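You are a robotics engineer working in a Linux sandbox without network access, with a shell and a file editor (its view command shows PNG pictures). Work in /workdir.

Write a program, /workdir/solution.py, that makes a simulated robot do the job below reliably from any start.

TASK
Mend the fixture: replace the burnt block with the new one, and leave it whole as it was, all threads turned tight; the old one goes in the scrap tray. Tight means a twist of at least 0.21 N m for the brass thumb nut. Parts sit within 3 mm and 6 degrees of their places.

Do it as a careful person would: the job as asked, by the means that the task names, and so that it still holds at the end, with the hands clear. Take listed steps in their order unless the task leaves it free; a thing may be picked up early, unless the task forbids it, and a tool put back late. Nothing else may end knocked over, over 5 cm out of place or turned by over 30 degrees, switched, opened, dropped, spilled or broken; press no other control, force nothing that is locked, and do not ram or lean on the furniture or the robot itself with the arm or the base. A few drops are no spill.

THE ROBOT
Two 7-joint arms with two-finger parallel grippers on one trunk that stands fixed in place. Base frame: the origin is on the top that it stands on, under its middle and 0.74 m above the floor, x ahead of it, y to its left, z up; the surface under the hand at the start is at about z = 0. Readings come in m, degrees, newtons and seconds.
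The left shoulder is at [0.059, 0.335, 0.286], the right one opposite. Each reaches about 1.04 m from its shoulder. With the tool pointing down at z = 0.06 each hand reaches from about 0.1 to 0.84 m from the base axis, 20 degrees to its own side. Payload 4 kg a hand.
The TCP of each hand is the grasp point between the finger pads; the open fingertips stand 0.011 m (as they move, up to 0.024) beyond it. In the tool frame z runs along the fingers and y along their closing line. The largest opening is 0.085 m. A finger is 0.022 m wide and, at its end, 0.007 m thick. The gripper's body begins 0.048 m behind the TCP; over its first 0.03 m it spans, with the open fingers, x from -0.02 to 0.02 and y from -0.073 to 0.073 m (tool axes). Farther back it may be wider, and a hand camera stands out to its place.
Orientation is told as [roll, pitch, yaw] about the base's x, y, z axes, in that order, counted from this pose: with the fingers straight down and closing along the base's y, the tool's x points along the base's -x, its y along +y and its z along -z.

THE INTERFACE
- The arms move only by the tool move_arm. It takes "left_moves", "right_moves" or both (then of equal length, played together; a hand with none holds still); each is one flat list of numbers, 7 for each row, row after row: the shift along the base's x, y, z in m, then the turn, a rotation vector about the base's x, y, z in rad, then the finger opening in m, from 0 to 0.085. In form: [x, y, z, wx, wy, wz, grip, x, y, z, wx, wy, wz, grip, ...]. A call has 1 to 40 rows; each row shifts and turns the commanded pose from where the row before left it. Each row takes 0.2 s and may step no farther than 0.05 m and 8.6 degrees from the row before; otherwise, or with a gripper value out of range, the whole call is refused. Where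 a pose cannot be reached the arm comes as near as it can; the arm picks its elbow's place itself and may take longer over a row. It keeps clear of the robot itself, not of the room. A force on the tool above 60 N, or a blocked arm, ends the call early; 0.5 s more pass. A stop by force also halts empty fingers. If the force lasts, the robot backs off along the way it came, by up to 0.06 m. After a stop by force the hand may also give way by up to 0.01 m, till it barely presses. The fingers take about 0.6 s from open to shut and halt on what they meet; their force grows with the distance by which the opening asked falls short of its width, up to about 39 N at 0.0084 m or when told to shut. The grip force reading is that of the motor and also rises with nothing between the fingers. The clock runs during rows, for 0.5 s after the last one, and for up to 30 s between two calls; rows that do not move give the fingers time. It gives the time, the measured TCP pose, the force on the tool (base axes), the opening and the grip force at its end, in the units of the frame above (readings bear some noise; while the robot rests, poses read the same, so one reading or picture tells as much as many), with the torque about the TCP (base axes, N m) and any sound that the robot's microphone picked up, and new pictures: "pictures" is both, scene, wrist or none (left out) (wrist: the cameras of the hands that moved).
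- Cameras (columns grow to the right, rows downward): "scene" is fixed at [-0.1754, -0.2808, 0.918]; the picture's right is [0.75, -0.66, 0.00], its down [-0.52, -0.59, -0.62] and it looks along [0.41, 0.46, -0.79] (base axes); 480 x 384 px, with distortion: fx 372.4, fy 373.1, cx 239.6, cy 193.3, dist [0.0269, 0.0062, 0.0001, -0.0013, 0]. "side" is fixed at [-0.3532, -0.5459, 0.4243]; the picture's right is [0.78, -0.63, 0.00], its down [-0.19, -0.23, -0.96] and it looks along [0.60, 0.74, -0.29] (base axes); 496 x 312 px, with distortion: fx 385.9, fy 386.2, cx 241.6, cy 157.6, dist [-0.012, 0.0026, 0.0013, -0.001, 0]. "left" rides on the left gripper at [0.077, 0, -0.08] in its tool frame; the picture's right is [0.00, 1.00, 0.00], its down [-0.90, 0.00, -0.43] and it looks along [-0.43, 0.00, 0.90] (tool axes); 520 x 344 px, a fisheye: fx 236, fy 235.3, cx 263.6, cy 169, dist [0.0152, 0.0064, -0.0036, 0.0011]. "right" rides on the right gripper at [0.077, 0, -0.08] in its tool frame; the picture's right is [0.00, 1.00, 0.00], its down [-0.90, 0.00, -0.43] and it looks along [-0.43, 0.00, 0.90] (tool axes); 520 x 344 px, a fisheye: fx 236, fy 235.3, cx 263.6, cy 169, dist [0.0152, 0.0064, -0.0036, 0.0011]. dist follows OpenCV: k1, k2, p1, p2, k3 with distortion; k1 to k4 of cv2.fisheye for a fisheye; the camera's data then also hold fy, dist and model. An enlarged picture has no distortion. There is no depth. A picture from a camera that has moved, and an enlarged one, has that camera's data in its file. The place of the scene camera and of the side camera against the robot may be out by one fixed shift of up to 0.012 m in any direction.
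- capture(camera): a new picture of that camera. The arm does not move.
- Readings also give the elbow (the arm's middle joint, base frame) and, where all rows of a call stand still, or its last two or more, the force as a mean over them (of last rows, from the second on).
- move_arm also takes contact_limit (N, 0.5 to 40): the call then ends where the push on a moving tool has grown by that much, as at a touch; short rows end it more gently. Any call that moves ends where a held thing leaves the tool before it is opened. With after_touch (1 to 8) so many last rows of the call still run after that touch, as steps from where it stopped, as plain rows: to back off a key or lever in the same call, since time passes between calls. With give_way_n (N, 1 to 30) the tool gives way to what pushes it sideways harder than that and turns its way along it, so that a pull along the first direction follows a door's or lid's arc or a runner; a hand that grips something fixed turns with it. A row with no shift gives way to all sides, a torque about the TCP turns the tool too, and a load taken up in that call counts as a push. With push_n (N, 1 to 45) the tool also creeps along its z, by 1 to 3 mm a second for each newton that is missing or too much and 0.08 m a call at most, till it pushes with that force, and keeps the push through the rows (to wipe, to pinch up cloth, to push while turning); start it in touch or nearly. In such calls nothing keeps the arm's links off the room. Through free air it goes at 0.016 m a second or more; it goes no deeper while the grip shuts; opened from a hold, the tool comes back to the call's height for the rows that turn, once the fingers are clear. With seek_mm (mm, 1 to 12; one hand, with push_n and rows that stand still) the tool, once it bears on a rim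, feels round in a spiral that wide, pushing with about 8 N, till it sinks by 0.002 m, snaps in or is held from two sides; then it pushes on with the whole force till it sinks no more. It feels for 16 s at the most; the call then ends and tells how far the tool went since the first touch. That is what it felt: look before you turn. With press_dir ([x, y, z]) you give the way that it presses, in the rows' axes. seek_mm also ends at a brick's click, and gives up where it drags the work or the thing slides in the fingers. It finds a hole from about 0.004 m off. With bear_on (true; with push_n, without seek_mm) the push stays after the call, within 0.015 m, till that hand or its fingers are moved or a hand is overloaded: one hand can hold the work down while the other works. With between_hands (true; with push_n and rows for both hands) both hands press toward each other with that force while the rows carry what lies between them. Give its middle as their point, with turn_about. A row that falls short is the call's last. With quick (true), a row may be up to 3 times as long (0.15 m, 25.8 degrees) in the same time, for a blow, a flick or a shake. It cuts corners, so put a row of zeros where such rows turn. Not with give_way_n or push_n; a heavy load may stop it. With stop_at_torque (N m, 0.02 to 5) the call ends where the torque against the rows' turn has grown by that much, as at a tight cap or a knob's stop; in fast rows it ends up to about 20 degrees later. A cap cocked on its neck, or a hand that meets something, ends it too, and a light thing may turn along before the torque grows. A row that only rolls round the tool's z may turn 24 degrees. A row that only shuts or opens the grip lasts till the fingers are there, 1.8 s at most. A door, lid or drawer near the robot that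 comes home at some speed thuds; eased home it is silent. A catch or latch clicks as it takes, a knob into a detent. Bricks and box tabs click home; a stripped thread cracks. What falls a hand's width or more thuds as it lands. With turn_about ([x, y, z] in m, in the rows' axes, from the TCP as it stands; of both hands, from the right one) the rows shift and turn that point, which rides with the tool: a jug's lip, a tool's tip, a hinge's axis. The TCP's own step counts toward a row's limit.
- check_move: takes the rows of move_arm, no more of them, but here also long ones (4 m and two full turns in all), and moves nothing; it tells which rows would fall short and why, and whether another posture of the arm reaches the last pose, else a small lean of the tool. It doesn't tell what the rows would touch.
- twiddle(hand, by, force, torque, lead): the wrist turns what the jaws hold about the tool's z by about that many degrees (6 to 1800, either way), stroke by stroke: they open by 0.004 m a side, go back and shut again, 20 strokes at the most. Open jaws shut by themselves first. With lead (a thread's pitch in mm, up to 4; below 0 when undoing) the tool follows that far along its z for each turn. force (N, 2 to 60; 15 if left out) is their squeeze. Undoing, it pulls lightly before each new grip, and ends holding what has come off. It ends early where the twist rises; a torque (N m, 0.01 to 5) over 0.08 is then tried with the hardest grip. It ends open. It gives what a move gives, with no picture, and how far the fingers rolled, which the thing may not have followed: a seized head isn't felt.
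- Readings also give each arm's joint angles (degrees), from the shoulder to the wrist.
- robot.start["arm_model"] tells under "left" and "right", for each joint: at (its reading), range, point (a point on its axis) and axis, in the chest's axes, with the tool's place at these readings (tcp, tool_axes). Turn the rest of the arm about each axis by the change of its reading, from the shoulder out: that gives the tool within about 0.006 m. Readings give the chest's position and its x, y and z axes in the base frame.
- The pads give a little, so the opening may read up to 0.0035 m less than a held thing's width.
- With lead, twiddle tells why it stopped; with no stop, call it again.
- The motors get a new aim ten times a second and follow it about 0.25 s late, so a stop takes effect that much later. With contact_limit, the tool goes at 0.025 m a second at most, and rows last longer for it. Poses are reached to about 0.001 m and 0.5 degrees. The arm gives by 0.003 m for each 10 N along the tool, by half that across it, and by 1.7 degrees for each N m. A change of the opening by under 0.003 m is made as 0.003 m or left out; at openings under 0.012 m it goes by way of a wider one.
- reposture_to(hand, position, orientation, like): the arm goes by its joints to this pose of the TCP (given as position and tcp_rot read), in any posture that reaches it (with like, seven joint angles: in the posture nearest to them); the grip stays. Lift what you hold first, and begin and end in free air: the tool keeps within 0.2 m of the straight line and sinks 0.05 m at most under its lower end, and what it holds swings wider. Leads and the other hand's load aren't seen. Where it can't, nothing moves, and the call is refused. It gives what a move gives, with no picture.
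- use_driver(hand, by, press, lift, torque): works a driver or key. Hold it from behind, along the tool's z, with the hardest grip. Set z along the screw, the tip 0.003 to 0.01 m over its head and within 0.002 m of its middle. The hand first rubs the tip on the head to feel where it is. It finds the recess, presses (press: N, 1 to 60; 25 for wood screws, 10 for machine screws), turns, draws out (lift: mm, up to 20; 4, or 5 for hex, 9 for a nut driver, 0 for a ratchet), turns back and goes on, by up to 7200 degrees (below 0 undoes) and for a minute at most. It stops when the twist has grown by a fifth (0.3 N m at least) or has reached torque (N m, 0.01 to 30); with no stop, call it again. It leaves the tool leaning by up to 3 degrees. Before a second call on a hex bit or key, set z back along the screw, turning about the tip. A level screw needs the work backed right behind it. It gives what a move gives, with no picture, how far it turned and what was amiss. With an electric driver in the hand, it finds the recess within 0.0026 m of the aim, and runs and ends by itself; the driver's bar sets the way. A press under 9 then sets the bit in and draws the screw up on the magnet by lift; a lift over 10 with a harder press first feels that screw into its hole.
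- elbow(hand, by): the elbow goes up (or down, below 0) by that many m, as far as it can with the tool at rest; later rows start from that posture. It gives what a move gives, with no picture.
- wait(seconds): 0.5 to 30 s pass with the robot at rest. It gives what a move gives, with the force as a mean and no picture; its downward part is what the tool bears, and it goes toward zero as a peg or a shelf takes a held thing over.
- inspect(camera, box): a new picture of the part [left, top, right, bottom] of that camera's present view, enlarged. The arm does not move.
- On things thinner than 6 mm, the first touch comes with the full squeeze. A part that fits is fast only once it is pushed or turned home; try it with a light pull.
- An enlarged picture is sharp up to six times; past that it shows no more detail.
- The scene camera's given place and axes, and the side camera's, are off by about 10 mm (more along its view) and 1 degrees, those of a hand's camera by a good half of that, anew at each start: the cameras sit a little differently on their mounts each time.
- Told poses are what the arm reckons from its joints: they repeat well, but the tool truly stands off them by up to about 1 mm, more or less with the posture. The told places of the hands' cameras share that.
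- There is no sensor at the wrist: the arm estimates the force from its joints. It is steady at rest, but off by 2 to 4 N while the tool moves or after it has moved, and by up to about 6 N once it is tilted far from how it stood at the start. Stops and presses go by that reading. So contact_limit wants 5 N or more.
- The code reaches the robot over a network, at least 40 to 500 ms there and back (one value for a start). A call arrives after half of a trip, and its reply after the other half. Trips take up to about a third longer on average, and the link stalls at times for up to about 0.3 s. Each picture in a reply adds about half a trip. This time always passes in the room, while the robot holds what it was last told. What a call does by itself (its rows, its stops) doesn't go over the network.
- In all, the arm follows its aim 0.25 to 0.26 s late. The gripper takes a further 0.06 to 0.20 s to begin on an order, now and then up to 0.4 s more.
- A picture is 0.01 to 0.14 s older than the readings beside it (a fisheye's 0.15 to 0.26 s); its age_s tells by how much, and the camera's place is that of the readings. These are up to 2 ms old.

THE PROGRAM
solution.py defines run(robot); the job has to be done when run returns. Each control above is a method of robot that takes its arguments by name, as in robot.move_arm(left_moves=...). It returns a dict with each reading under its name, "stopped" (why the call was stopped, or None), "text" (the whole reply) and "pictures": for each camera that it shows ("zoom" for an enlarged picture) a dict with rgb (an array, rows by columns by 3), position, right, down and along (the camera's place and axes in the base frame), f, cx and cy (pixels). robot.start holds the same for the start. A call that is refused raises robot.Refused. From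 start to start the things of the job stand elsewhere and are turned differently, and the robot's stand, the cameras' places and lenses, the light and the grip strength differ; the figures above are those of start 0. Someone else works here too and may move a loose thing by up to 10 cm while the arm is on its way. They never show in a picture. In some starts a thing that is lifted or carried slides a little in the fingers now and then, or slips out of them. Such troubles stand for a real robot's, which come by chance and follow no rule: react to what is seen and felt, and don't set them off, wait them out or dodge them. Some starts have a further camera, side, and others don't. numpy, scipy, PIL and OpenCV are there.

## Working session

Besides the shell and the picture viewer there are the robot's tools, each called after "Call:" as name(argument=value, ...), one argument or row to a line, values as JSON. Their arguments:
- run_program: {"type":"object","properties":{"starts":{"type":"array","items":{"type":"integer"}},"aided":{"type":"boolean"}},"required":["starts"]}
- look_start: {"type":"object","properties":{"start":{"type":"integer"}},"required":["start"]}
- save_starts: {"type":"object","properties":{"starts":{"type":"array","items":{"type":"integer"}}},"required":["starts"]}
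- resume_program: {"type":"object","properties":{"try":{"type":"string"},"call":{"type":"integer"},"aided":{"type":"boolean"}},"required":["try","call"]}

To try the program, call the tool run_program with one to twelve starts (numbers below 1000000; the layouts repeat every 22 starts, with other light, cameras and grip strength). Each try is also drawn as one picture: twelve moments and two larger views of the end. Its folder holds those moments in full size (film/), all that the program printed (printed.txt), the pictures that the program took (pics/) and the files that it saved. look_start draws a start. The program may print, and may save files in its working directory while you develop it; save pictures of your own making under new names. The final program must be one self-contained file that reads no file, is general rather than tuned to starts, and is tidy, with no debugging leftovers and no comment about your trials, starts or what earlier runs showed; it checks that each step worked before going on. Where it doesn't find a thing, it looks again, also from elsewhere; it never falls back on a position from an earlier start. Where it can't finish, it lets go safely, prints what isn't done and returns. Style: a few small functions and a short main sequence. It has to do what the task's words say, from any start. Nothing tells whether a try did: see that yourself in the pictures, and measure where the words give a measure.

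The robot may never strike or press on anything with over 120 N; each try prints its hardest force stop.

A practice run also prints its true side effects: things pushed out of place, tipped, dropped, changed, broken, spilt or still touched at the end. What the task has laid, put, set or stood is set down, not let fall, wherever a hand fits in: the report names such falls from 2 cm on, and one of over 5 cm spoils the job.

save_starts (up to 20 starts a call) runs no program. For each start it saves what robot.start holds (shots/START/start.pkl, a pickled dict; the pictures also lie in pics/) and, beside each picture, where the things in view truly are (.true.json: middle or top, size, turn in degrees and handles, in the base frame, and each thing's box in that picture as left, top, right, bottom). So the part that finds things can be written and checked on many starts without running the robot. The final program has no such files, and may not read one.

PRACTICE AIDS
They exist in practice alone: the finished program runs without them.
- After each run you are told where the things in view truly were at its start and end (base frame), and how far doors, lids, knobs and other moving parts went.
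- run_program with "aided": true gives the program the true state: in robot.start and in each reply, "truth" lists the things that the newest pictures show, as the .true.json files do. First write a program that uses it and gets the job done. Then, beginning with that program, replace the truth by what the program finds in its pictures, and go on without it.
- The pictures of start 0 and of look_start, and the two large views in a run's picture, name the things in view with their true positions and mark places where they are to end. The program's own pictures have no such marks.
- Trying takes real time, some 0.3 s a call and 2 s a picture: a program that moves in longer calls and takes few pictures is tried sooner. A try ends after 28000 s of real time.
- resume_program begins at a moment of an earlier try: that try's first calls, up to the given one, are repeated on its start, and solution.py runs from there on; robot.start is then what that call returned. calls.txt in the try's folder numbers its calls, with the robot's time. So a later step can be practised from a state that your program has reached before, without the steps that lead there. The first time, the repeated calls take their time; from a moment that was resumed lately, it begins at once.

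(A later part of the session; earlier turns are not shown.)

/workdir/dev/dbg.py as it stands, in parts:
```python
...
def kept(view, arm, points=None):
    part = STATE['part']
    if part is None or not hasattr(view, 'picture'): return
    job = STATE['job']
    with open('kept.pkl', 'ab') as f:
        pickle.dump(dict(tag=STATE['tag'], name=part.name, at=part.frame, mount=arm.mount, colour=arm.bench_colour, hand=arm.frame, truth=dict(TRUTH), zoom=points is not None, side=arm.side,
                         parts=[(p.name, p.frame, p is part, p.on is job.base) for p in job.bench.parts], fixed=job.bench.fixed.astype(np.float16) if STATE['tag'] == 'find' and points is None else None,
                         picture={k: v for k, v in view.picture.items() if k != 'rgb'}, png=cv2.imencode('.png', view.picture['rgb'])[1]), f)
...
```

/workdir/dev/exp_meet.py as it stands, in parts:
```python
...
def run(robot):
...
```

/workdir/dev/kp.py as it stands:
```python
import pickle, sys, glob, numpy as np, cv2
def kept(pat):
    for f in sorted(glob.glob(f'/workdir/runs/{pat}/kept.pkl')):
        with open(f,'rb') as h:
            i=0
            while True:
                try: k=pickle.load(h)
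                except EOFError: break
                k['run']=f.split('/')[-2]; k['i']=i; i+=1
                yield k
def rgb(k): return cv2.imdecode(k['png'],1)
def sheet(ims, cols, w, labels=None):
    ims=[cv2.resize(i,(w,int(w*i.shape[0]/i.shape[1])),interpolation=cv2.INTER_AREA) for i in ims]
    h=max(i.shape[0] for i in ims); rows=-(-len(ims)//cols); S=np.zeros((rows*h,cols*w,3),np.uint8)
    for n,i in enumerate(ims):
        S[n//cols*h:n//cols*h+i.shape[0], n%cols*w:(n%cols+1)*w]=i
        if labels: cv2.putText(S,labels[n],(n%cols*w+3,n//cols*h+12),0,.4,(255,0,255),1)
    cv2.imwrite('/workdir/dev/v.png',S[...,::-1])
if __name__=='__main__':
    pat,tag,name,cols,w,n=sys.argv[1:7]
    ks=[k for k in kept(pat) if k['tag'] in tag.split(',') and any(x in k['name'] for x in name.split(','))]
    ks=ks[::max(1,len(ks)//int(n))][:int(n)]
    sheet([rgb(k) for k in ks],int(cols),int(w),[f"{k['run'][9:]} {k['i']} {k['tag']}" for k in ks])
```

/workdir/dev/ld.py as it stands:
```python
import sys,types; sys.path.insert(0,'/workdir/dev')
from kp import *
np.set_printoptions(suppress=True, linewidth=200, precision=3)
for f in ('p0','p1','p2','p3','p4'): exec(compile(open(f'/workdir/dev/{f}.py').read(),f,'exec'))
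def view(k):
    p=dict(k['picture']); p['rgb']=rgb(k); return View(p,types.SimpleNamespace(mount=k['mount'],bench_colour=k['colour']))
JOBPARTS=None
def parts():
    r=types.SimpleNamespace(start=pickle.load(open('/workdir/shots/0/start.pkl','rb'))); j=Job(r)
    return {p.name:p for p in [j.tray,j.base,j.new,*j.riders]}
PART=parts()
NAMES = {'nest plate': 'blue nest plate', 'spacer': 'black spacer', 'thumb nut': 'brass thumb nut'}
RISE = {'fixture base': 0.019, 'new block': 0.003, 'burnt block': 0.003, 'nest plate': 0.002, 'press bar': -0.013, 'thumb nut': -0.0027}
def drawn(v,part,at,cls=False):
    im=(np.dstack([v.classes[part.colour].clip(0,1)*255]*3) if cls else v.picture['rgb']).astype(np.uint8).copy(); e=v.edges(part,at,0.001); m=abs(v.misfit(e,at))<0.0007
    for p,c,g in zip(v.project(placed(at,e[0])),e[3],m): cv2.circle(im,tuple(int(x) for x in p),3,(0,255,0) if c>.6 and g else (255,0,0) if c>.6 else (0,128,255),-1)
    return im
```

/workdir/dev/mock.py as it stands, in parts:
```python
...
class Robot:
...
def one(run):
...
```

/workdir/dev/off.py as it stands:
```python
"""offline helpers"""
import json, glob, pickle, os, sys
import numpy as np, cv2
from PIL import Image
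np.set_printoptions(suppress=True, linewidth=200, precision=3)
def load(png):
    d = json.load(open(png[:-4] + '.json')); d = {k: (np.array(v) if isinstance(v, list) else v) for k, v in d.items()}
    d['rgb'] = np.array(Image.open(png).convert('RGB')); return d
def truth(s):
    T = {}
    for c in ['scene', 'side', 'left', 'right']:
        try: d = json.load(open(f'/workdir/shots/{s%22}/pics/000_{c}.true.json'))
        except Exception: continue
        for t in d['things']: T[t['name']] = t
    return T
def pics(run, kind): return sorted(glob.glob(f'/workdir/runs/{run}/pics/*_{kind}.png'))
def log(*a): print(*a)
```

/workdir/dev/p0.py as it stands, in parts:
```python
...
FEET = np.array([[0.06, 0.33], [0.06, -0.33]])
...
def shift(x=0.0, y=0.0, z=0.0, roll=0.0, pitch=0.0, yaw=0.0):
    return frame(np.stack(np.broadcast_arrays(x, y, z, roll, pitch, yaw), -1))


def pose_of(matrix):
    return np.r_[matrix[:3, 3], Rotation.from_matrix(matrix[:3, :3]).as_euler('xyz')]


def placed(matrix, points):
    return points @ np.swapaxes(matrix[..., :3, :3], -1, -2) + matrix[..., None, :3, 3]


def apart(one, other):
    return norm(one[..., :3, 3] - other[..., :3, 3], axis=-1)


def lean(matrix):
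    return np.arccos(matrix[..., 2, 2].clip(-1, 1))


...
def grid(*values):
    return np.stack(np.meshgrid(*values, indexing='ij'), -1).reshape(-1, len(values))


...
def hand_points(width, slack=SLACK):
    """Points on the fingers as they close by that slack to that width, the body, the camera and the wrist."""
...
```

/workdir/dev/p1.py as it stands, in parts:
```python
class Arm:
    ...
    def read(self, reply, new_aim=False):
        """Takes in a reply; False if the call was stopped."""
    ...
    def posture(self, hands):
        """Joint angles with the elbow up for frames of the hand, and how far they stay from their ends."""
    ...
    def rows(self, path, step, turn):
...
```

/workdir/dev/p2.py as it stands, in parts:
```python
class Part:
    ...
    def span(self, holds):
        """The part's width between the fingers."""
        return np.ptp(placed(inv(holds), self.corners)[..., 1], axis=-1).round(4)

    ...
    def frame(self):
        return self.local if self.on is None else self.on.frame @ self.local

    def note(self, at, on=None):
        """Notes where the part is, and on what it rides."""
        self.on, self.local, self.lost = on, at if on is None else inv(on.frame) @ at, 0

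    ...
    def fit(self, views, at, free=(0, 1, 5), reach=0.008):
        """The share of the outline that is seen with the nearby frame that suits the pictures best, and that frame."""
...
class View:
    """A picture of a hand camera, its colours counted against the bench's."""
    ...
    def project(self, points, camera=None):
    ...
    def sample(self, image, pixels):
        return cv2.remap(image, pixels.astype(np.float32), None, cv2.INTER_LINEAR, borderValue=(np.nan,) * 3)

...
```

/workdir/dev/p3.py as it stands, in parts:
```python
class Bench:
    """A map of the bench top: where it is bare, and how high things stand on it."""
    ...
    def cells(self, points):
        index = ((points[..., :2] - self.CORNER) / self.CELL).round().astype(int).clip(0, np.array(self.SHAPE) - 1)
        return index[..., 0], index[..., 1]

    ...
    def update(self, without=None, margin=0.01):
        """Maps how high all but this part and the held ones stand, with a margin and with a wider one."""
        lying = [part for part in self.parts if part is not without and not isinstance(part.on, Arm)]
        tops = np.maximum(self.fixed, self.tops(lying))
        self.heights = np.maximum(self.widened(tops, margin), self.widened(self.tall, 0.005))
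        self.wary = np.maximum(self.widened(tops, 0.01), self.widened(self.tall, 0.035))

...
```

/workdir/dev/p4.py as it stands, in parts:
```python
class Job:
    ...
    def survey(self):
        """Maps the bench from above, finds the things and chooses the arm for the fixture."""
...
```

```bash
cd /workdir; sed 's/  */ /g; s/\[ /[/g' runs/027_start19/log.txt | cut -c1-420
```

```text
left [69.7 25.1 0.5 90.9 -0.2 64.4 20.7]
left hand would fall short: row 3, 4, 5, 6 (row 3: the arm would meet the other arm; short by 0.069 m and 0.0 degrees; no clear posture reaches the last pose from here; it does with the tool turned by [-30.0, 0.0, 0.0] degrees about the base axes)
col left 0.02 0 ["150(47)t's body", "120(45)t's body", '-', "110(50)t's body"]
col left 0.02 45 ["145(42)t's body", "115(40)t's body", "115(40)t's body", '105(45)']
col left 0.02 90 ["145(42)t's body", "110(35)t's body", "110(35)t's body", '-']
col left 0.02 115 ["140(37)t's body", '110(35)', "110(35)t's body", '110(50)']
col left 0.07 0 ["150(47)t's body", "120(45)t's body", '-', "110(50)t's body"]
col left 0.07 45 ["145(42)t's body", "115(40)t's body", "115(40)t's body", "105(45)t's body"]
col left 0.07 90 ["145(42)t's body", "110(35)t's body", "110(35)t's body", '-']
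col left 0.07 115 ["145(42)t's body", "110(35)t's body", "110(35)t's body", '100(40)']
col left 0.13 0 ['145(42)', "120(45)t's body", '-', '100(40)']
col left 0.13 45 ['150(47)', "115(40)t's body", "115(40)t's body", '110(50)']
col left 0.13 90 ['150(47)', "115(40)t's body", "115(40)t's body", '-']
col left 0.13 115 ['150(47)', '115(40)', '115(40)', '110(50)']
col left 0.2 0 ['145(42)', '115(40)', '-', '100(40)']
col left 0.2 45 ['155(52)', '120(45)', '120(45)', '115(55)']
col left 0.2 90 ['160(57)', '125(50)', '125(50)', '-']
col left 0.2 115 ['155(52)', '125(50)', '125(50)', '115(55)']
mast left 0.03 -0.1 None every row is in reach
mast left 0.03 0 0.06 the arm would meet the robot's body
mast left 0.03 0.1 None every row is in reach
mast left 0.03 0.15 None every row is in reach
mast left 0.03 0.2 None every row is in reach
mast left 0.2 -0.1 None every row is in reach
mast left 0.2 0 0.02 the arm would meet the robot's body
mast left 0.2 0.1 None every row is in reach
mast left 0.2 0.15 None every row is in reach
mast left 0.2 0.2 0.07 the arm would meet the other arm
turned [84.5 25.5 22.2 91.8 -10.6 65. -67.2] [69.564 24.84 0. 91.304 -0.192 63.998 -76.98 ] 48.0 [0.219 -0.1 0.22 -0.002 -0.003 -3.011]
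elbow [84.4 25.5 22.2 91.7 -10.5 65. -67. ] 48.9 None [0.22 -0.1 0.22 -0.002 -0.003 -3.014] ['time: 48.9', 'left hand out of reach, approached as far as the arm can: row 1']
turned [55. 26.6 -21.4 90.8 10.5 64.5 108.8] [69.504 24.691 0. 91.586 0.046 63.587 118.076] 54.4 [0.221 -0.1 0.22 -0.002 -0.002 -6.416]
elbow [55. 26.6 -21.4 90.8 10.5 64.5 108.7] 55.3 None [0.221 -0.1 0.22 -0.002 -0.002 -6.414] ['time: 55.3', 'left hand out of reach, approached as far as the arm can: row 1']
turned [70.1 24.8 1. 91.3 -0.5 63.9 20.9] [69.596 24.785 0. 91.332 -0. 63.883 20.204] 58.4 [0.22 -0.1 0.22 0. 0. -4.709]
elbow [70.1 24.8 1. 91.3 -0.4 64. 21. ] 59.4 None [0.22 -0.1 0.22 0. -0.002 -4.712] ['time: 59.4', 'left hand out of reach, approached as far as the arm can: row 1']
elbow again [70.1 24.8 1. 91.3 -0.4 64. 21. ] 60.4 None
still [0.22 -0.1 0.22 0. -0.002 -4.712] [0.22 -0.101 0.219 0.002 -0.007 -4.711]
right [69.1 25. -0.2 91.1 -0.1 64.1 20.6]
right hand would fall short: row 3, 4, 5, 6 (row 3: the arm would meet the other arm; short by 0.069 m and 0.0 degrees; no clear posture reaches the last pose from here; it does with the tool turned by [30.0, 0.0, 0.0] degrees about the base axes)
col right 0.02 0 ["150(47)t's body", '-', "120(45)t's body", "105(45)t's body"]
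col right 0.02 45 ["145(42)t's body", "115(40)t's body", "115(40)t's body", '105(45)']
col right 0.02 90 ["145(42)t's body", "110(35)t's body", "110(35)t's body", '-']
col right 0.02 115 ["140(37)t's body", "110(35)t's body", '110(35)', '100(40)']
col right 0.07 0 ["150(47)t's body", '-', "120(45)t's body", "105(45)t's body"]
col right 0.07 45 ["145(42)t's body", "115(40)t's body", "115(40)t's body", "105(45)t's body"]
col right 0.07 90 ["145(42)t's body", "110(35)t's body", "110(35)t's body", '-']
col right 0.07 115 ["145(42)t's body", "110(35)t's body", "110(35)t's body", '100(40)']
col right 0.13 0 ['145(42)', '-', "120(45)t's body", '100(40)']
col right 0.13 45 ['150(47)', "115(40)t's body", "115(40)t's body", '105(45)']
col right 0.13 90 ['150(47)', "115(40)t's body", "115(40)t's body", '-']
col right 0.13 115 ['150(47)', '115(40)', '115(40)', '110(50)']
col right 0.2 0 ['145(42)', '-', '115(40)', '100(40)']
col right 0.2 45 ['155(52)', '120(45)', '120(45)', '110(50)']
col right 0.2 90 ['160(57)', '125(50)', '125(50)', '-']
col right 0.2 115 ['155(52)', '125(50)', '125(50)', '115(55)']
mast right 0.03 -0.1 None every row is in reach
mast right 0.03 0 0.06 the arm would meet the robot's body
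mast right 0.03 0.1 None every row is in reach
mast right 0.03 0.15 None every row is in reach
mast right 0.03 0.2 None every row is in reach
mast right 0.2 -0.1 None every row is in reach
mast right 0.2 0 0.02 the arm would meet the robot's body
mast right 0.2 0.1 None every row is in reach
mast right 0.2 0.15 None every row is in reach
mast right 0.2 0.2 0.06 the arm would meet the other arm
turned [53.8 26.9 -23.1 90.7 11.1 64.6 108. ] [69.358 24.733 0. 91.641 -0.204 63.496 118.133] 92.8 [0.221 0.1 0.219 0.003 0.002 0.129]
elbow [53.8 26.8 -23.1 90.8 11.1 64.6 107.9] 93.8 None [0.22 0.1 0.22 0.003 0.002 0.129] ['time: 93.8', 'right hand out of reach, approached as far as the arm can: row 1']
turned [85.4 25.4 23.4 92.1 -10.9 64.5 -66.8] [69.56 24.639 0. 91.712 -0.05 63.453 -77.038] 99.3 [0.22 0.1 0.22 -0.003 0. -3.272]
elbow [85.4 25.4 23.3 92.1 -10.9 64.5 -66.6] 100.2 None [0.22 0.1 0.22 -0.003 0. -3.269] ['time: 100.2', 'right hand out of reach, approached as far as the arm can: row 1']
turned [70.3 24.6 1.2 91.5 -0.6 63.7 21. ] [69.586 24.597 0. 91.761 0.027 63.42 20.302] 103.3 [0.22 0.1 0.22 0.002 0.003 -1.573]
elbow [70.3 24.7 1.3 91.5 -0.6 63.7 20.9] 104.3 None [0.22 0.1 0.22 0.002 0.002 -1.576] ['time: 104.3', 'right hand out of reach, approached as far as the arm can: row 1']
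elbow again [70.3 24.7 1.3 91.5 -0.6 63.7 20.9] 105.3 None
still [0.22 0.1 0.22 0.002 0.002 -1.576] [0.22 0.1 0.219 -0.003 -0.002 -1.573]
```

```bash
cd /workdir; sed -n 20,42p runs/026_start35/log.txt | sed 's/  */ /g; s/\[ /[/g; s/F \[.*T / /' | cut -c1-200; python3 dev/mock.py 026_start41 026_start35 026_start31; grep -A3 "== bring new" /tmp/mock41.txt | head -8 | cut -c1-150
```

```text
 r 19 55.6 [210.8 124.3 242.7] [0.3 -0.1 131.7]  -0.02 o 85.0 0.0 q [90 28 30 85 -14 71 -107] 
refit calibrate 1 fixture base [220 117 77] lean 0 e [-1.3 2.3 -5.6] yaw -0.3 tilt 0 by [4.7 -0.4 5.6] seen 0.92
refit calibrate 1 fixture base [218 122 76] lean 0 e [0.5 -2.8 -5. ] yaw -0.4 tilt 0 by [2.9 4.8 5. ] seen 0.82
refit calibrate 1 fixture base [221 119 75] lean 0 e [-2.4 -0.1 -3.8] yaw -0.6 tilt 0 by [5.9 2.1 3.8] seen 0.73
refit calibrate 1 fixture base [218 117 75] lean 0 e [0.9 2. -3.9] yaw -0.5 tilt 0 by [2.6 -0. 3.9] seen 0.59
refit calibrate 1 fixture base [215 118 76] lean 0 e [3.8 1.1 -4.8] yaw -0.5 tilt 0 by [-0.4 0.8 4.8] seen 0.92
calib right fixture base [218 119 71] lean 0 e [1. 0.2 0. ] yaw -0.5 tilt 0 [-3.8 -0.8 4. 8. 3.1 0.3]
kept [(0.052, array([0.08, 0.12, 0. ])), (0.0355, array([0.29, 0.27, 0.03])), (0.04, array([0.15, -0.08, 0.01]))]
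== bring new block 55.6
plan 390 left from [0.1 -0.18 0.03 0. 0. -1.74] to [0.15 -0.08 0.03 0. 0. -2.36]
 r 21 64.0 [140.1 -125.3 279.9] [-0.1 0.1 -111.4]  -0.03 o 85.0 0.0 q [90 -11 17 121 4 70 -5] 
 r 22 68.7 [250.1 -330. 449.7] [-0.1 0. -179.8]  -0.06 o 85.0 0.0 q [0 -16 0 94 0 103 1] 
 r 23 71.2 [310.5 -330.6 669.9] [0.2 31.3 180. ]  -0.02 o 85.0 0.0 q [0 -15 0 55 0 109 0] 
 l 24 73.6 [250.2 329.8 450. ] [0. 0. -179.9]  0.2 o 20.3 0.1 q [0 -16 0 93 0 103 0] 
 l 25 77.4 [139.6 125. 279.8] [-0.1 0. 111. ]  0.13 o 20.3 0.0 q [67 -10 -1 121 0 69 1] 
 l 26 81.8 [104.1 -175.6 208.8] [0.2 0. 97.6]  0.08 o 85.0 0.0 q [82 32 -5 82 3 66 -4] 
 l 28 84.7 [108.4 -175.6 207.4] [0.2 0.1 83.5]  0.1 o 85.0 0.0 q [79 32 -9 82 5 66 8] left hand out of reach, approached as far as the arm can: row 9 (row 9: the arm would meet the other arm; short by
 l 30 88.0 [97.8 -179.6 181.7] [0.1 -0.1 128.4]  0.22 o 85.0 0.1 q [88 34 4 84 -2 63 -32] 
 l 32 95.0 [99.8 -150.9 177. ] [0.1 0. -99.8]  0.07 o 85.0 0.1 q [109 34 37 92 -22 62 -146] 
 l 34 98.0 [96.2 -172.1 198. ] [0.2 0. -62.1]  0.12 o 85.0 0.1 q [118 40 56 86 -34 73 -176] left hand out of reach, approached as far as the arm can: row 10 (row 10: the arm would meet the robot's bod
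TROUBLE the arm was stopped on its way | new block [99 -197 15] lean 0 e [5.5 12.3 0. ] yaw -0.0 tilt 0
 l 35 98.8 [96.6 -172. 197.9] [0.2 0. -62.1]  0.11 o 85.0 0.1 q [118 40 56 86 -34 73 -175] 
 l 36 99.7 [96.6 -172.1 200.1] [0.2 0. -62.1]  0.01 o 85.0 0.1 q [118 40 56 85 -34 73 -176] 
41 nnnnnnnn ['-', '-', '-', '-', '-', '-', '-', '-'] ['5/-4', '6/2', '8/-1'] main ri CRASH AttributeError("'types.SimpleNamespace' object has no attribute 'classes'") [('find', 113), ('search', 102), ('<lambda>', 95)]
t 72.8 troubles ['there is no way to move the new block'] cpu 23
35 llrrrrrrrrrrrrrr [] ['7/2', '5/3', '7/3'] main ri t 1547.9999999999943 troubles [] cpu 37
31 llrrrrrrrrrrrrrr [15] ['7/2', '16/-2', '10/-0'] main ri t 2228.200000000013 troubles [] cpu 37
== bring new block 43.4
plan 118 none
plan 1331 none
plan 45 none
--
== bring new block 45.6
== find new block 45.6
   r 14 50.0 [  23.4 -151.4  203.5] [  0.      0.    143.239] F [0. 0. 0.] T 0.0 o 93.0 0.0 q [ 102  -10    0  136    0   53 -138] 
```

```bash
cd /workdir; cat > dev/mockjob.py <<'E'
# exec: J = surveyed job for RUN with the true places
import sys; sys.path.insert(0,'/workdir/dev')
exec(open('/workdir/dev/mock.py').read().split("def one(run)")[0])
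def surveyed(run):
    start=int(run.split('start')[1]); r=Robot(run,start); T=truth(start); J=Job(r); r.job=J; J.survey()
    for part,name in ((J.tray,'scrap tray'),(J.base,'fixture base'),(J.new,'new block')):
        t=T[name]; c=t.get('centre',t.get('top')); part.note(shift(c[0],c[1],yaw=np.radians(t['yaw']))@part.lies[0])
    return J
E
python3 - <<'E'
exec(open('/workdir/dev/mockjob.py').read())
J=surveyed('026_start41'); p=J.new; b=J.bench; b.update(p,0.0025)
for arm in J.arms:
  for t in p.turns:
    for h in p.plain_holds:
        H=p.frame@t@h
        if lean(H)>0.55: continue
        pts=placed(H,hand_points(p.span(h))); gap=pts[:,2]-b.heights[b.cells(pts)]; i=gap.argmin(); q,e=arm.posture(H)
        if e>-0.05 and t[0,0]>0: print(arm.side[0],p.span(h),pose_of(H).round(2),'j7',np.degrees(q[6]).round(),'ease',e.round(2),gap[i].round(3),pts[i].round(3),norm(pts[i,:2]-FEET[1]).round(3))
im=np.dstack([np.clip(b.heights/0.15,0,1)*255,b.bare*120,(b.heights>0)*90]).astype(np.uint8)[::-1,::-1][60:260,250:600]; Image.fromarray(im).resize((1050,600),0).save('/workdir/dev/v.png')
E
```

```text
l 0.04 [ 0.08 -0.21  0.03  0.    0.   -1.92] j7 -158.0 ease 0.29 -0.012 [ 0.093 -0.103  0.098] 0.229
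l 0.04 [ 0.08 -0.21  0.03  0.    0.    1.22] j7 22.0 ease 0.7 -0.902 [ 0.067 -0.313  0.098] 0.019
l 0.04 [ 0.08 -0.21  0.03  0.    0.26 -1.92] j7 -163.0 ease 0.2 -0.87 [ 0.052 -0.284  0.13 ] 0.047
l 0.04 [ 0.08 -0.21  0.03  0.   -0.26  1.22] j7 17.0 ease 0.82 -0.932 [ 0.061 -0.331  0.068] 0.001
l 0.04 [ 0.08 -0.22  0.03  0.    0.52 -1.92] j7 -164.0 ease 0.19 -0.926 [ 0.052 -0.286  0.074] 0.045
l 0.04 [ 0.08 -0.22  0.03  0.   -0.52  1.22] j7 16.0 ease 0.34 -0.965 [ 0.057 -0.34   0.035] 0.011
l 0.04 [ 0.08 -0.2   0.03  0.   -0.26 -1.92] j7 -137.0 ease 0.28 -0.044 [ 0.095 -0.097  0.072] 0.235
l 0.04 [ 0.08 -0.2   0.03  0.    0.26  1.22] j7 43.0 ease 0.28 -0.882 [ 0.081 -0.277  0.118] 0.057
l 0.072 [ 0.08 -0.21  0.02  0.    0.   -0.35] j7 112.0 ease 0.69 -0.955 [ 0.056 -0.274  0.045] 0.056
l 0.072 [ 0.08 -0.21  0.02  0.    0.    2.79] j7 -68.0 ease 0.69 -0.955 [ 0.066 -0.278  0.045] 0.052
l 0.072 [ 0.08 -0.21  0.02  0.    0.26 -0.35] j7 129.0 ease 0.79 -0.959 [ 0.074 -0.281  0.041] 0.051
l 0.072 [ 0.08 -0.21  0.02  0.   -0.26  2.79] j7 -51.0 ease 0.91 -0.959 [ 0.074 -0.281  0.041] 0.051
l 0.072 [ 0.09 -0.21  0.02  0.    0.52 -0.35] j7 138.0 ease 0.64 -0.965 [ 0.08  -0.283  0.035] 0.051
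l 0.072 [ 0.09 -0.21  0.02  0.   -0.52  2.79] j7 -42.0 ease 0.78 -0.965 [ 0.08  -0.283  0.035] 0.051
l 0.072 [ 0.07 -0.21  0.02  0.   -0.52 -0.35] j7 56.0 ease 0.65 -0.927 [ 0.047 -0.276  0.073] 0.056
l 0.072 [ 0.07 -0.21  0.02  0.    0.52  2.79] j7 -124.0 ease 0.65 -0.927 [ 0.047 -0.276  0.073] 0.056
l 0.072 [ 0.08 -0.21  0.02  0.   -0.26 -0.35] j7 85.0 ease 0.59 -0.953 [ 0.058 -0.275  0.047] 0.055
l 0.072 [ 0.08 -0.21  0.02  0.    0.26  2.79] j7 -95.0 ease 0.59 -0.953 [ 0.058 -0.275  0.047] 0.055
r 0.04 [ 0.08 -0.2   0.03  0.   -0.52 -1.92] j7 -0.0 ease 0.27 -0.091 [ 0.099 -0.086  0.041] 0.247
```

View /workdir/dev/v.png

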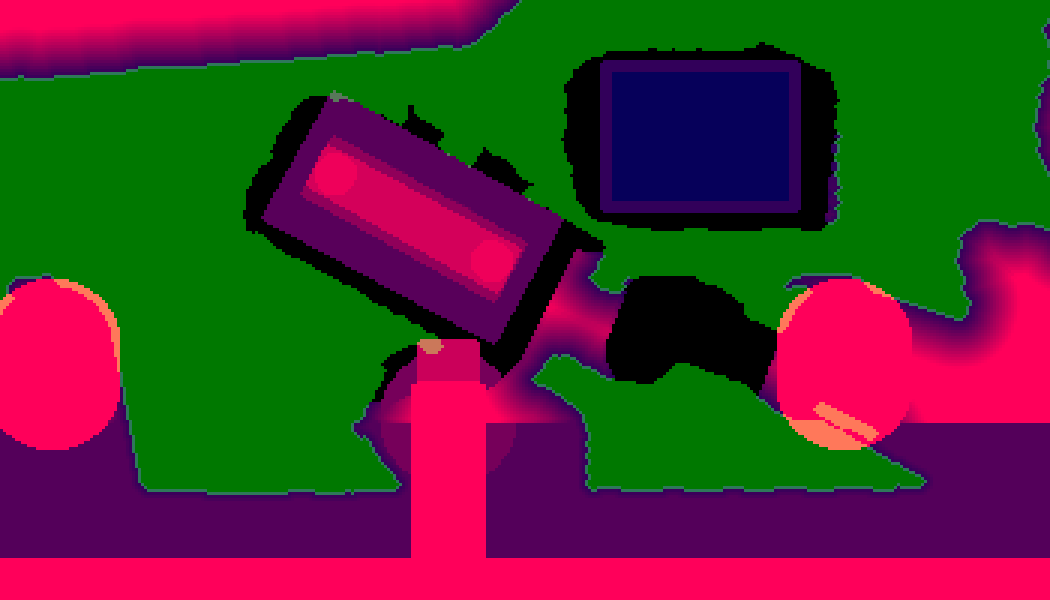

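```bash
cd /workdir; python3 - <<'E'
import sys; sys.path.insert(0,'dev')
from off import *
import numpy as np
from PIL import Image
a=[np.array(Image.open(pics('026_start41',c)[1] if pics('026_start41',c)[1].endswith('png') else pics('026_start41',c)[1]+'.png').convert('RGB')) for c in ('left','right')]
Image.fromarray(np.hstack(a)).save('dev/v2.png')
E
```

```text
(no output)
```

View /workdir/dev/v2.png

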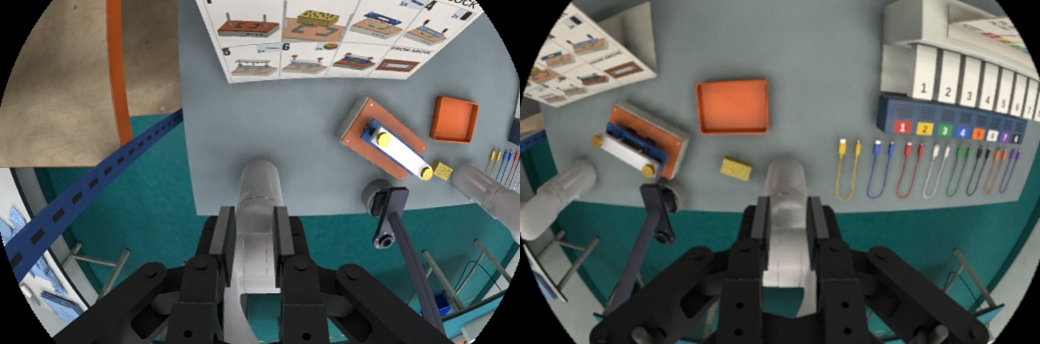

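```bash
cd /workdir; python3 - <<'E'
exec(open('/workdir/dev/mockjob.py').read())
V=[]; nb=Bench.note_bare
Bench.note_bare=lambda s,v:(V.append(v),nb(s,v))
J=surveyed('026_start41'); v=V[1]
light = np.log(cv2.GaussianBlur(v.rgb.mean(2), (0, 0), 0.8) + 6); g=np.hypot(*np.gradient(light))
ims=[v.picture['rgb'],np.dstack([(v.classes['bench']>0.5)*255]*3),np.dstack([(g/0.07).clip(0,1)*255,(g<0.035)*100,g*0])]
Image.fromarray(np.hstack([cv2.resize(np.uint8(i[60:240,80:280]),None,fx=2,fy=2,interpolation=0) for i in ims])).save('/workdir/dev/v.png')
print(v.project(np.array([[0.093,-0.103,0]])), v.camera[:3,3])
E
```

```text
[[175.539 162.67 ]] [ 0.328 -0.331  0.53 ]
```

View /workdir/dev/v.png

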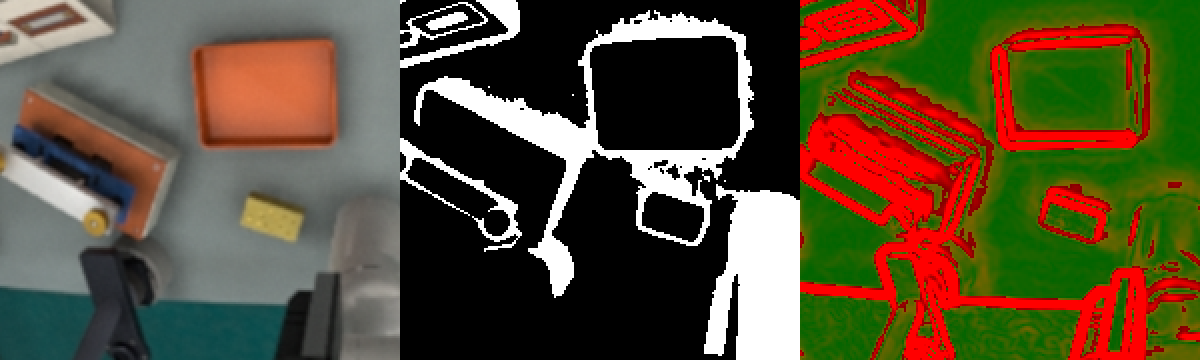

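```bash
cd /workdir; python3 - <<'E'
exec(open('/workdir/dev/ld.py').read())
from off import *
from scipy.spatial.distance import cdist
for d in sorted(glob.glob('/workdir/runs/02[56]_*')):
    run=os.path.basename(d); out=[]
    for side,sense in (('left',-1),('right',1)):
        v=View(load(pics(run,side)[1]),types.SimpleNamespace(mount=np.eye(4),bench_colour=np.ones(3)))
        ahead = grid(np.linspace(0, 0.3, 30), np.linspace(-0.25, 0.25, 50) - 0.15 * sense, [0])
        old=np.nanmedian(v.sample(v.rgb, v.project(ahead)[None])[0], axis=0)
        ahead = grid(np.linspace(-0.03, 0.3, 20), np.linspace(-0.35, 0.35, 50) - 0.25 * sense, [0])
        c=v.sample(v.rgb, v.project(ahead)[None])[0]; t=np.log(c+6); t=t-0.85*t.mean(1,keepdims=True)
        alike=cdist(t,t)<0.03; k=alike[alike.sum(1).argmax()]; new=np.median(c[k],0)
        r=np.log(old/new); out.append(f'{k.mean():.2f} {r.mean():+.2f} {((r-r.mean())*100).round().astype(int)}')
    print(run,*out)
E
```

```text
025_start22 0.45 -0.04 [ 7 -2 -5] 0.54 -0.06 [ 4 -1 -2]
025_start23 0.41 -0.05 [ 2 -1 -2] 0.41 -0.21 [ 9 -2 -7]
025_start25 0.56 -0.07 [ 5 -2 -3] 0.40 -0.07 [ 1 -1  1]
025_start26 0.57 -0.02 [ 3 -1 -3] 0.39 -0.09 [ 1 -1  0]
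025_start27 0.46 -0.01 [ 2 -1 -1] 0.45 -0.11 [ 7 -1 -6]
025_start28 0.39 -0.03 [ 2 -1 -1] 0.54 -0.13 [10 -4 -6]
025_start29 0.39 -0.03 [ 2 -1 -1] 0.56 -0.11 [ 5 -2 -3]
025_start32 0.48 -0.04 [ 3 -1 -2] 0.45 -0.04 [ 3 -1 -2]
025_start33 0.50 -0.04 [ 5 -1 -3] 0.45 -0.04 [ 3 -1 -2]
025_start34 0.45 -0.07 [ 5 -2 -3] 0.37 -0.15 [ 8 -3 -5]
025_start36 0.38 -0.05 [ 2 -1 -1] 0.57 -0.10 [ 6 -2 -5]
025_start40 0.57 -0.06 [ 4 -1 -2] 0.36 -0.04 [ 1  0 -1]
026_start30 0.41 -0.03 [ 2 -1 -1] 0.47 -0.14 [ 9 -3 -6]
026_start31 0.38 -0.06 [ 4 -1 -2] 0.53 -0.10 [ 8 -2 -6]
026_start35 0.50 -0.01 [ 2 -1 -2] 0.46 -0.12 [ 8 -3 -5]
026_start37 0.41 -0.06 [ 6 -2 -4] 0.43 -0.15 [ 7 -2 -5]
026_start38 0.29 -0.07 [ 5 -2 -3] 0.63 -0.10 [ 3 -1 -2]
026_start41 0.47 -0.01 [ 4 -2 -2] 0.42 -0.15 [ 12  -2 -10]
026_start46 0.58 -0.05 [ 3 -1 -2] 0.36 -0.09 [ 1 -2  1]
026_start54 0.49 -0.04 [ 3 -1 -2] 0.41 -0.07 [ 4 -1 -2]
```

```bash
cd /workdir; cat > dev/colour.py <<'E'
exec(open('/workdir/dev/ld.py').read())
from off import *
from scipy.spatial.distance import cdist
from multiprocessing import Pool
def colours(run):
    out={}
    for side,sense in (('left',-1),('right',1)):
        v=View(load(pics(run,side)[1]),types.SimpleNamespace(mount=np.eye(4),bench_colour=np.ones(3)))
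        ahead = grid(np.linspace(-0.03, 0.3, 20), np.linspace(-0.35, 0.35, 50) - 0.25 * sense, [0])
        c=v.sample(v.rgb, v.project(ahead)[None])[0]; t=np.log(c+6); t=t-0.85*t.mean(1,keepdims=True)
        alike=cdist(t,t)<0.03; out[side]=np.median(c[alike[alike.sum(1).argmax()]],0)
    return out
def one(run):
    C=colours(run); rows=[]; n={}
    for i,k in enumerate(kept(run)):
        if not k['zoom'] or k['tag'] not in ('locate','put'): continue
        key=(k['name'],k['tag']); n[key]=n.get(key,0)+1
        if n[key]>5: continue
        p=PART[k['name']]; name=k['name']
        if k['tag']=='locate' and any(f[2] and f[3] for f in k['parts']): p=PART['fixture base']; at=[f[1] for f in k['parts'] if f[0]=='fixture base'][0]
        else: at=k['at']
        a=p.fit([view(k)],at); b=p.fit([view(dict(k,colour=C[k['side']]))],at)
        rows.append((run,i,p.name,k['tag'],a[0],b[0],float(apart(a[1],b[1]))))
    return rows
if __name__=='__main__':
    with Pool(2) as P: R=sum(P.map(one,[os.path.basename(d) for d in sorted(glob.glob('/workdir/runs/025_*'))]),[])
    pickle.dump(R,open('/tmp/colour.pkl','wb'))
    for key in sorted({r[2:4] for r in R}):
        A=np.array([r[4:] for r in R if r[2:4]==key]); print(key,len(A),'old',np.percentile(A[:,0],[5,25,50]).round(2),'new',np.percentile(A[:,1],[5,25,50]).round(2),'shift',(np.percentile(A[:,2],[50,90])*1000).round(2))
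E
time python3 dev/colour.py
```

```text
('burnt block', 'locate') 2 old [0.93 0.94 0.96] new [0.93 0.94 0.96] shift [0.05 0.06]
('burnt block', 'put') 2 old [0.77 0.81 0.85] new [0.78 0.81 0.85] shift [0.07 0.08]
('fixture base', 'locate') 127 old [0.49 0.71 0.83] new [0.51 0.72 0.83] shift [0.02 0.06]
('fixture base', 'put') 46 old [0.09 0.19 0.31] new [0.09 0.23 0.31] shift [0.04 1.46]
('nest plate', 'locate') 19 old [0.86 1.   1.  ] new [0.88 1.   1.  ] shift [0.   0.02]
('nest plate', 'put') 20 old [0.9  0.95 0.99] new [0.91 0.95 1.  ] shift [0.   0.01]
('new block', 'locate') 41 old [0.99 1.   1.  ] new [0.99 1.   1.  ] shift [0.02 0.08]
('new block', 'put') 18 old [0.73 0.9  0.96] new [0.72 0.92 0.97] shift [0.02 0.06]
('press bar', 'locate') 24 old [0.53 0.77 0.93] new [0.54 0.82 0.94] shift [0.03 0.07]
('press bar', 'put') 27 old [0.26 0.5  0.72] new [0.27 0.59 0.9 ] shift [0.03 0.23]
('scrap tray', 'locate') 11 old [0.31 0.61 0.64] new [0.33 0.61 0.65] shift [0.04 8.27]
('scrap tray', 'put') 20 old [0.08 0.14 0.17] new [0.09 0.14 0.16] shift [0.04 0.95]
('spacer', 'locate') 34 old [0.72 0.82 0.89] new [0.71 0.85 0.9 ] shift [0.01 0.02]
('spacer', 'put') 46 old [0.42 0.47 0.72] new [0.42 0.47 0.75] shift [0.01 0.02]
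('thumb nut', 'locate') 27 old [0.9  0.94 0.97] new [0.89 0.92 0.94] shift [0.03 0.07]
('thumb nut', 'put') 48 old [0.7  0.86 0.94] new [0.71 0.87 0.92] shift [0.03 0.09]
real	0m22.842s
user	0m41.559s
sys	0m0.521s
```

```bash
cd /workdir; mkdir -p dev/old6; cp dev/p?.py dev/old6/; cat dev/sub.py; cat dev/dropmock.py
```

```text
def sub(f,*pairs):
    f='/workdir/dev/'+f; s=open(f).read()
    for a,b in zip(pairs[::2],pairs[1::2]):
        assert s.count(a)==1,(f,s.count(a),a); s=s.replace(a,b)
    open(f,'w').write(s)
def between(f,start,end,new):
    f='/workdir/dev/'+f; s=open(f).read(); a=s.index(start); b=s.index(end,a) if end else len(s)
    open(f,'w').write(s[:a]+new+s[b:])
"""Planner-only test: drops parts at random places and lies, counts the steps to recover."""
import sys; sys.argv, ARGS = sys.argv[:1], sys.argv[1:]
exec(open('/workdir/dev/mock.py').read().split("def one(run)")[0])
NAMESEL, N, SEED = ARGS[1].split(','), int(ARGS[2]), int(ARGS[3]) if len(ARGS) > 3 else 0
class Stop(Exception): pass
def one(run):
    start=int(run.split('start')[1]); r=Robot(run,start); T=truth(start); rng=np.random.default_rng(start+SEED)
    job=Job(r); r.job=job; job.survey(); look=Arm.look
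    for part,name in ((job.tray,'scrap tray'),(job.base,'fixture base'),(job.new,'new block')):
        t=T[name]; c=t.get('centre',t.get('top')); part.note(shift(c[0],c[1],yaw=np.radians(t['yaw']))@part.lies[0])
    for a in job.arms: a.calibrated=True
    Job.locate=lambda *a:True; Arm.look=lambda s,points=None: None
    def find(self,part):
        if part.lost and STATE['troubles'][-1:] and 'no way' in STATE['troubles'][-1]: STATE['troubles']+=['']; raise Stop()
        part.lost=0
    Job.find=find
    job.travel(job.main,job.upright(job.main,job.base.frame@shift(z=0.19),0),OPEN); job.keep_room(); job.insist(job.stage,job.new)
    steps=[(p,) for p in [*job.nuts,job.bar,*job.spacers,job.plate]]+[(job.burnt,tray_places(job.burnt),job.tray)]+[(p,p.seat@p.turns,job.base) for p in [job.new,job.plate,*job.spacers,job.bar,*job.nuts]]
    out=[]
    for part,*where in steps:
        snap=lambda:[(p,p.on,p.local.copy()) for p in job.bench.parts]
        def restore(s):
            for p,on,l in s: p.on,p.local,p.lost=on,l,0
        a=part.frame; s0=snap(); job.insist(job.bring,part,*where); b=part.frame; s1=snap()
        for _ in range(N*any(n in part.name for n in NAMESEL)):
            restore(s0); job.bench.update(part,0); lie=int(rng.integers(len(part.lies)))
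            for _ in range(200):
                u=rng.random(); xy=a[:2,3]*u+b[:2,3]*(1-u)+rng.normal(0,0.04,2); F=shift(*xy,yaw=rng.uniform(0,6.28))@part.lies[lie]
                if job.bench.heights[job.bench.cover(placed(F,part.corners),0.002)].max()==0: break
            else: continue
            part.note(F); LOG.clear(); t=time.time(); STATE['troubles']=[]
            gap=ndimage.distance_transform_edt(job.bench.heights==0)[job.bench.cover(placed(F,part.corners))].min()*2.5
            try: job.insist(job.bring,part,*where); res='ok'
            except (Trouble,Stop) as e: res='FAIL '+str(e)[:24]
            n=sum(l.startswith('== bring') for l in LOG)
            out.append((part.name,lie,res,n,f"{start} {part.name} {'back' if where else 'off'} lie {lie} at {xy.round(3)} yaw {pose_of(F@inv(part.lies[lie]))[5]:.2f} gap {gap:.0f} n {n} {res} cpu {time.time()-t:.0f} {[x[:20] for x in STATE['troubles'][:2]]}"))
            if res!='ok' or n>3: open(f'/tmp/dm{start}_{len(out)}.txt','w').write(out[-1][-1]+'\n'+'\n'.join(LOG))
        restore(s1)
    return out
if __name__=='__main__':
    runs=[os.path.basename(d) for a in ARGS[0].split(',') for d in sorted(glob.glob('/workdir/runs/'+a))]; res=[]
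    with Pool(2,maxtasksperchild=1) as p:
        for o in p.imap(one,runs):
            res+=o
            for x in o:
                if x[2]!='ok' or x[3]>4: print(x[-1],flush=True)
    for key in sorted({x[:2] for x in res}): print(key,''.join(str(min(x[3],9)) if x[2]=='ok' else 'F' for x in res if x[:2]==key))
```

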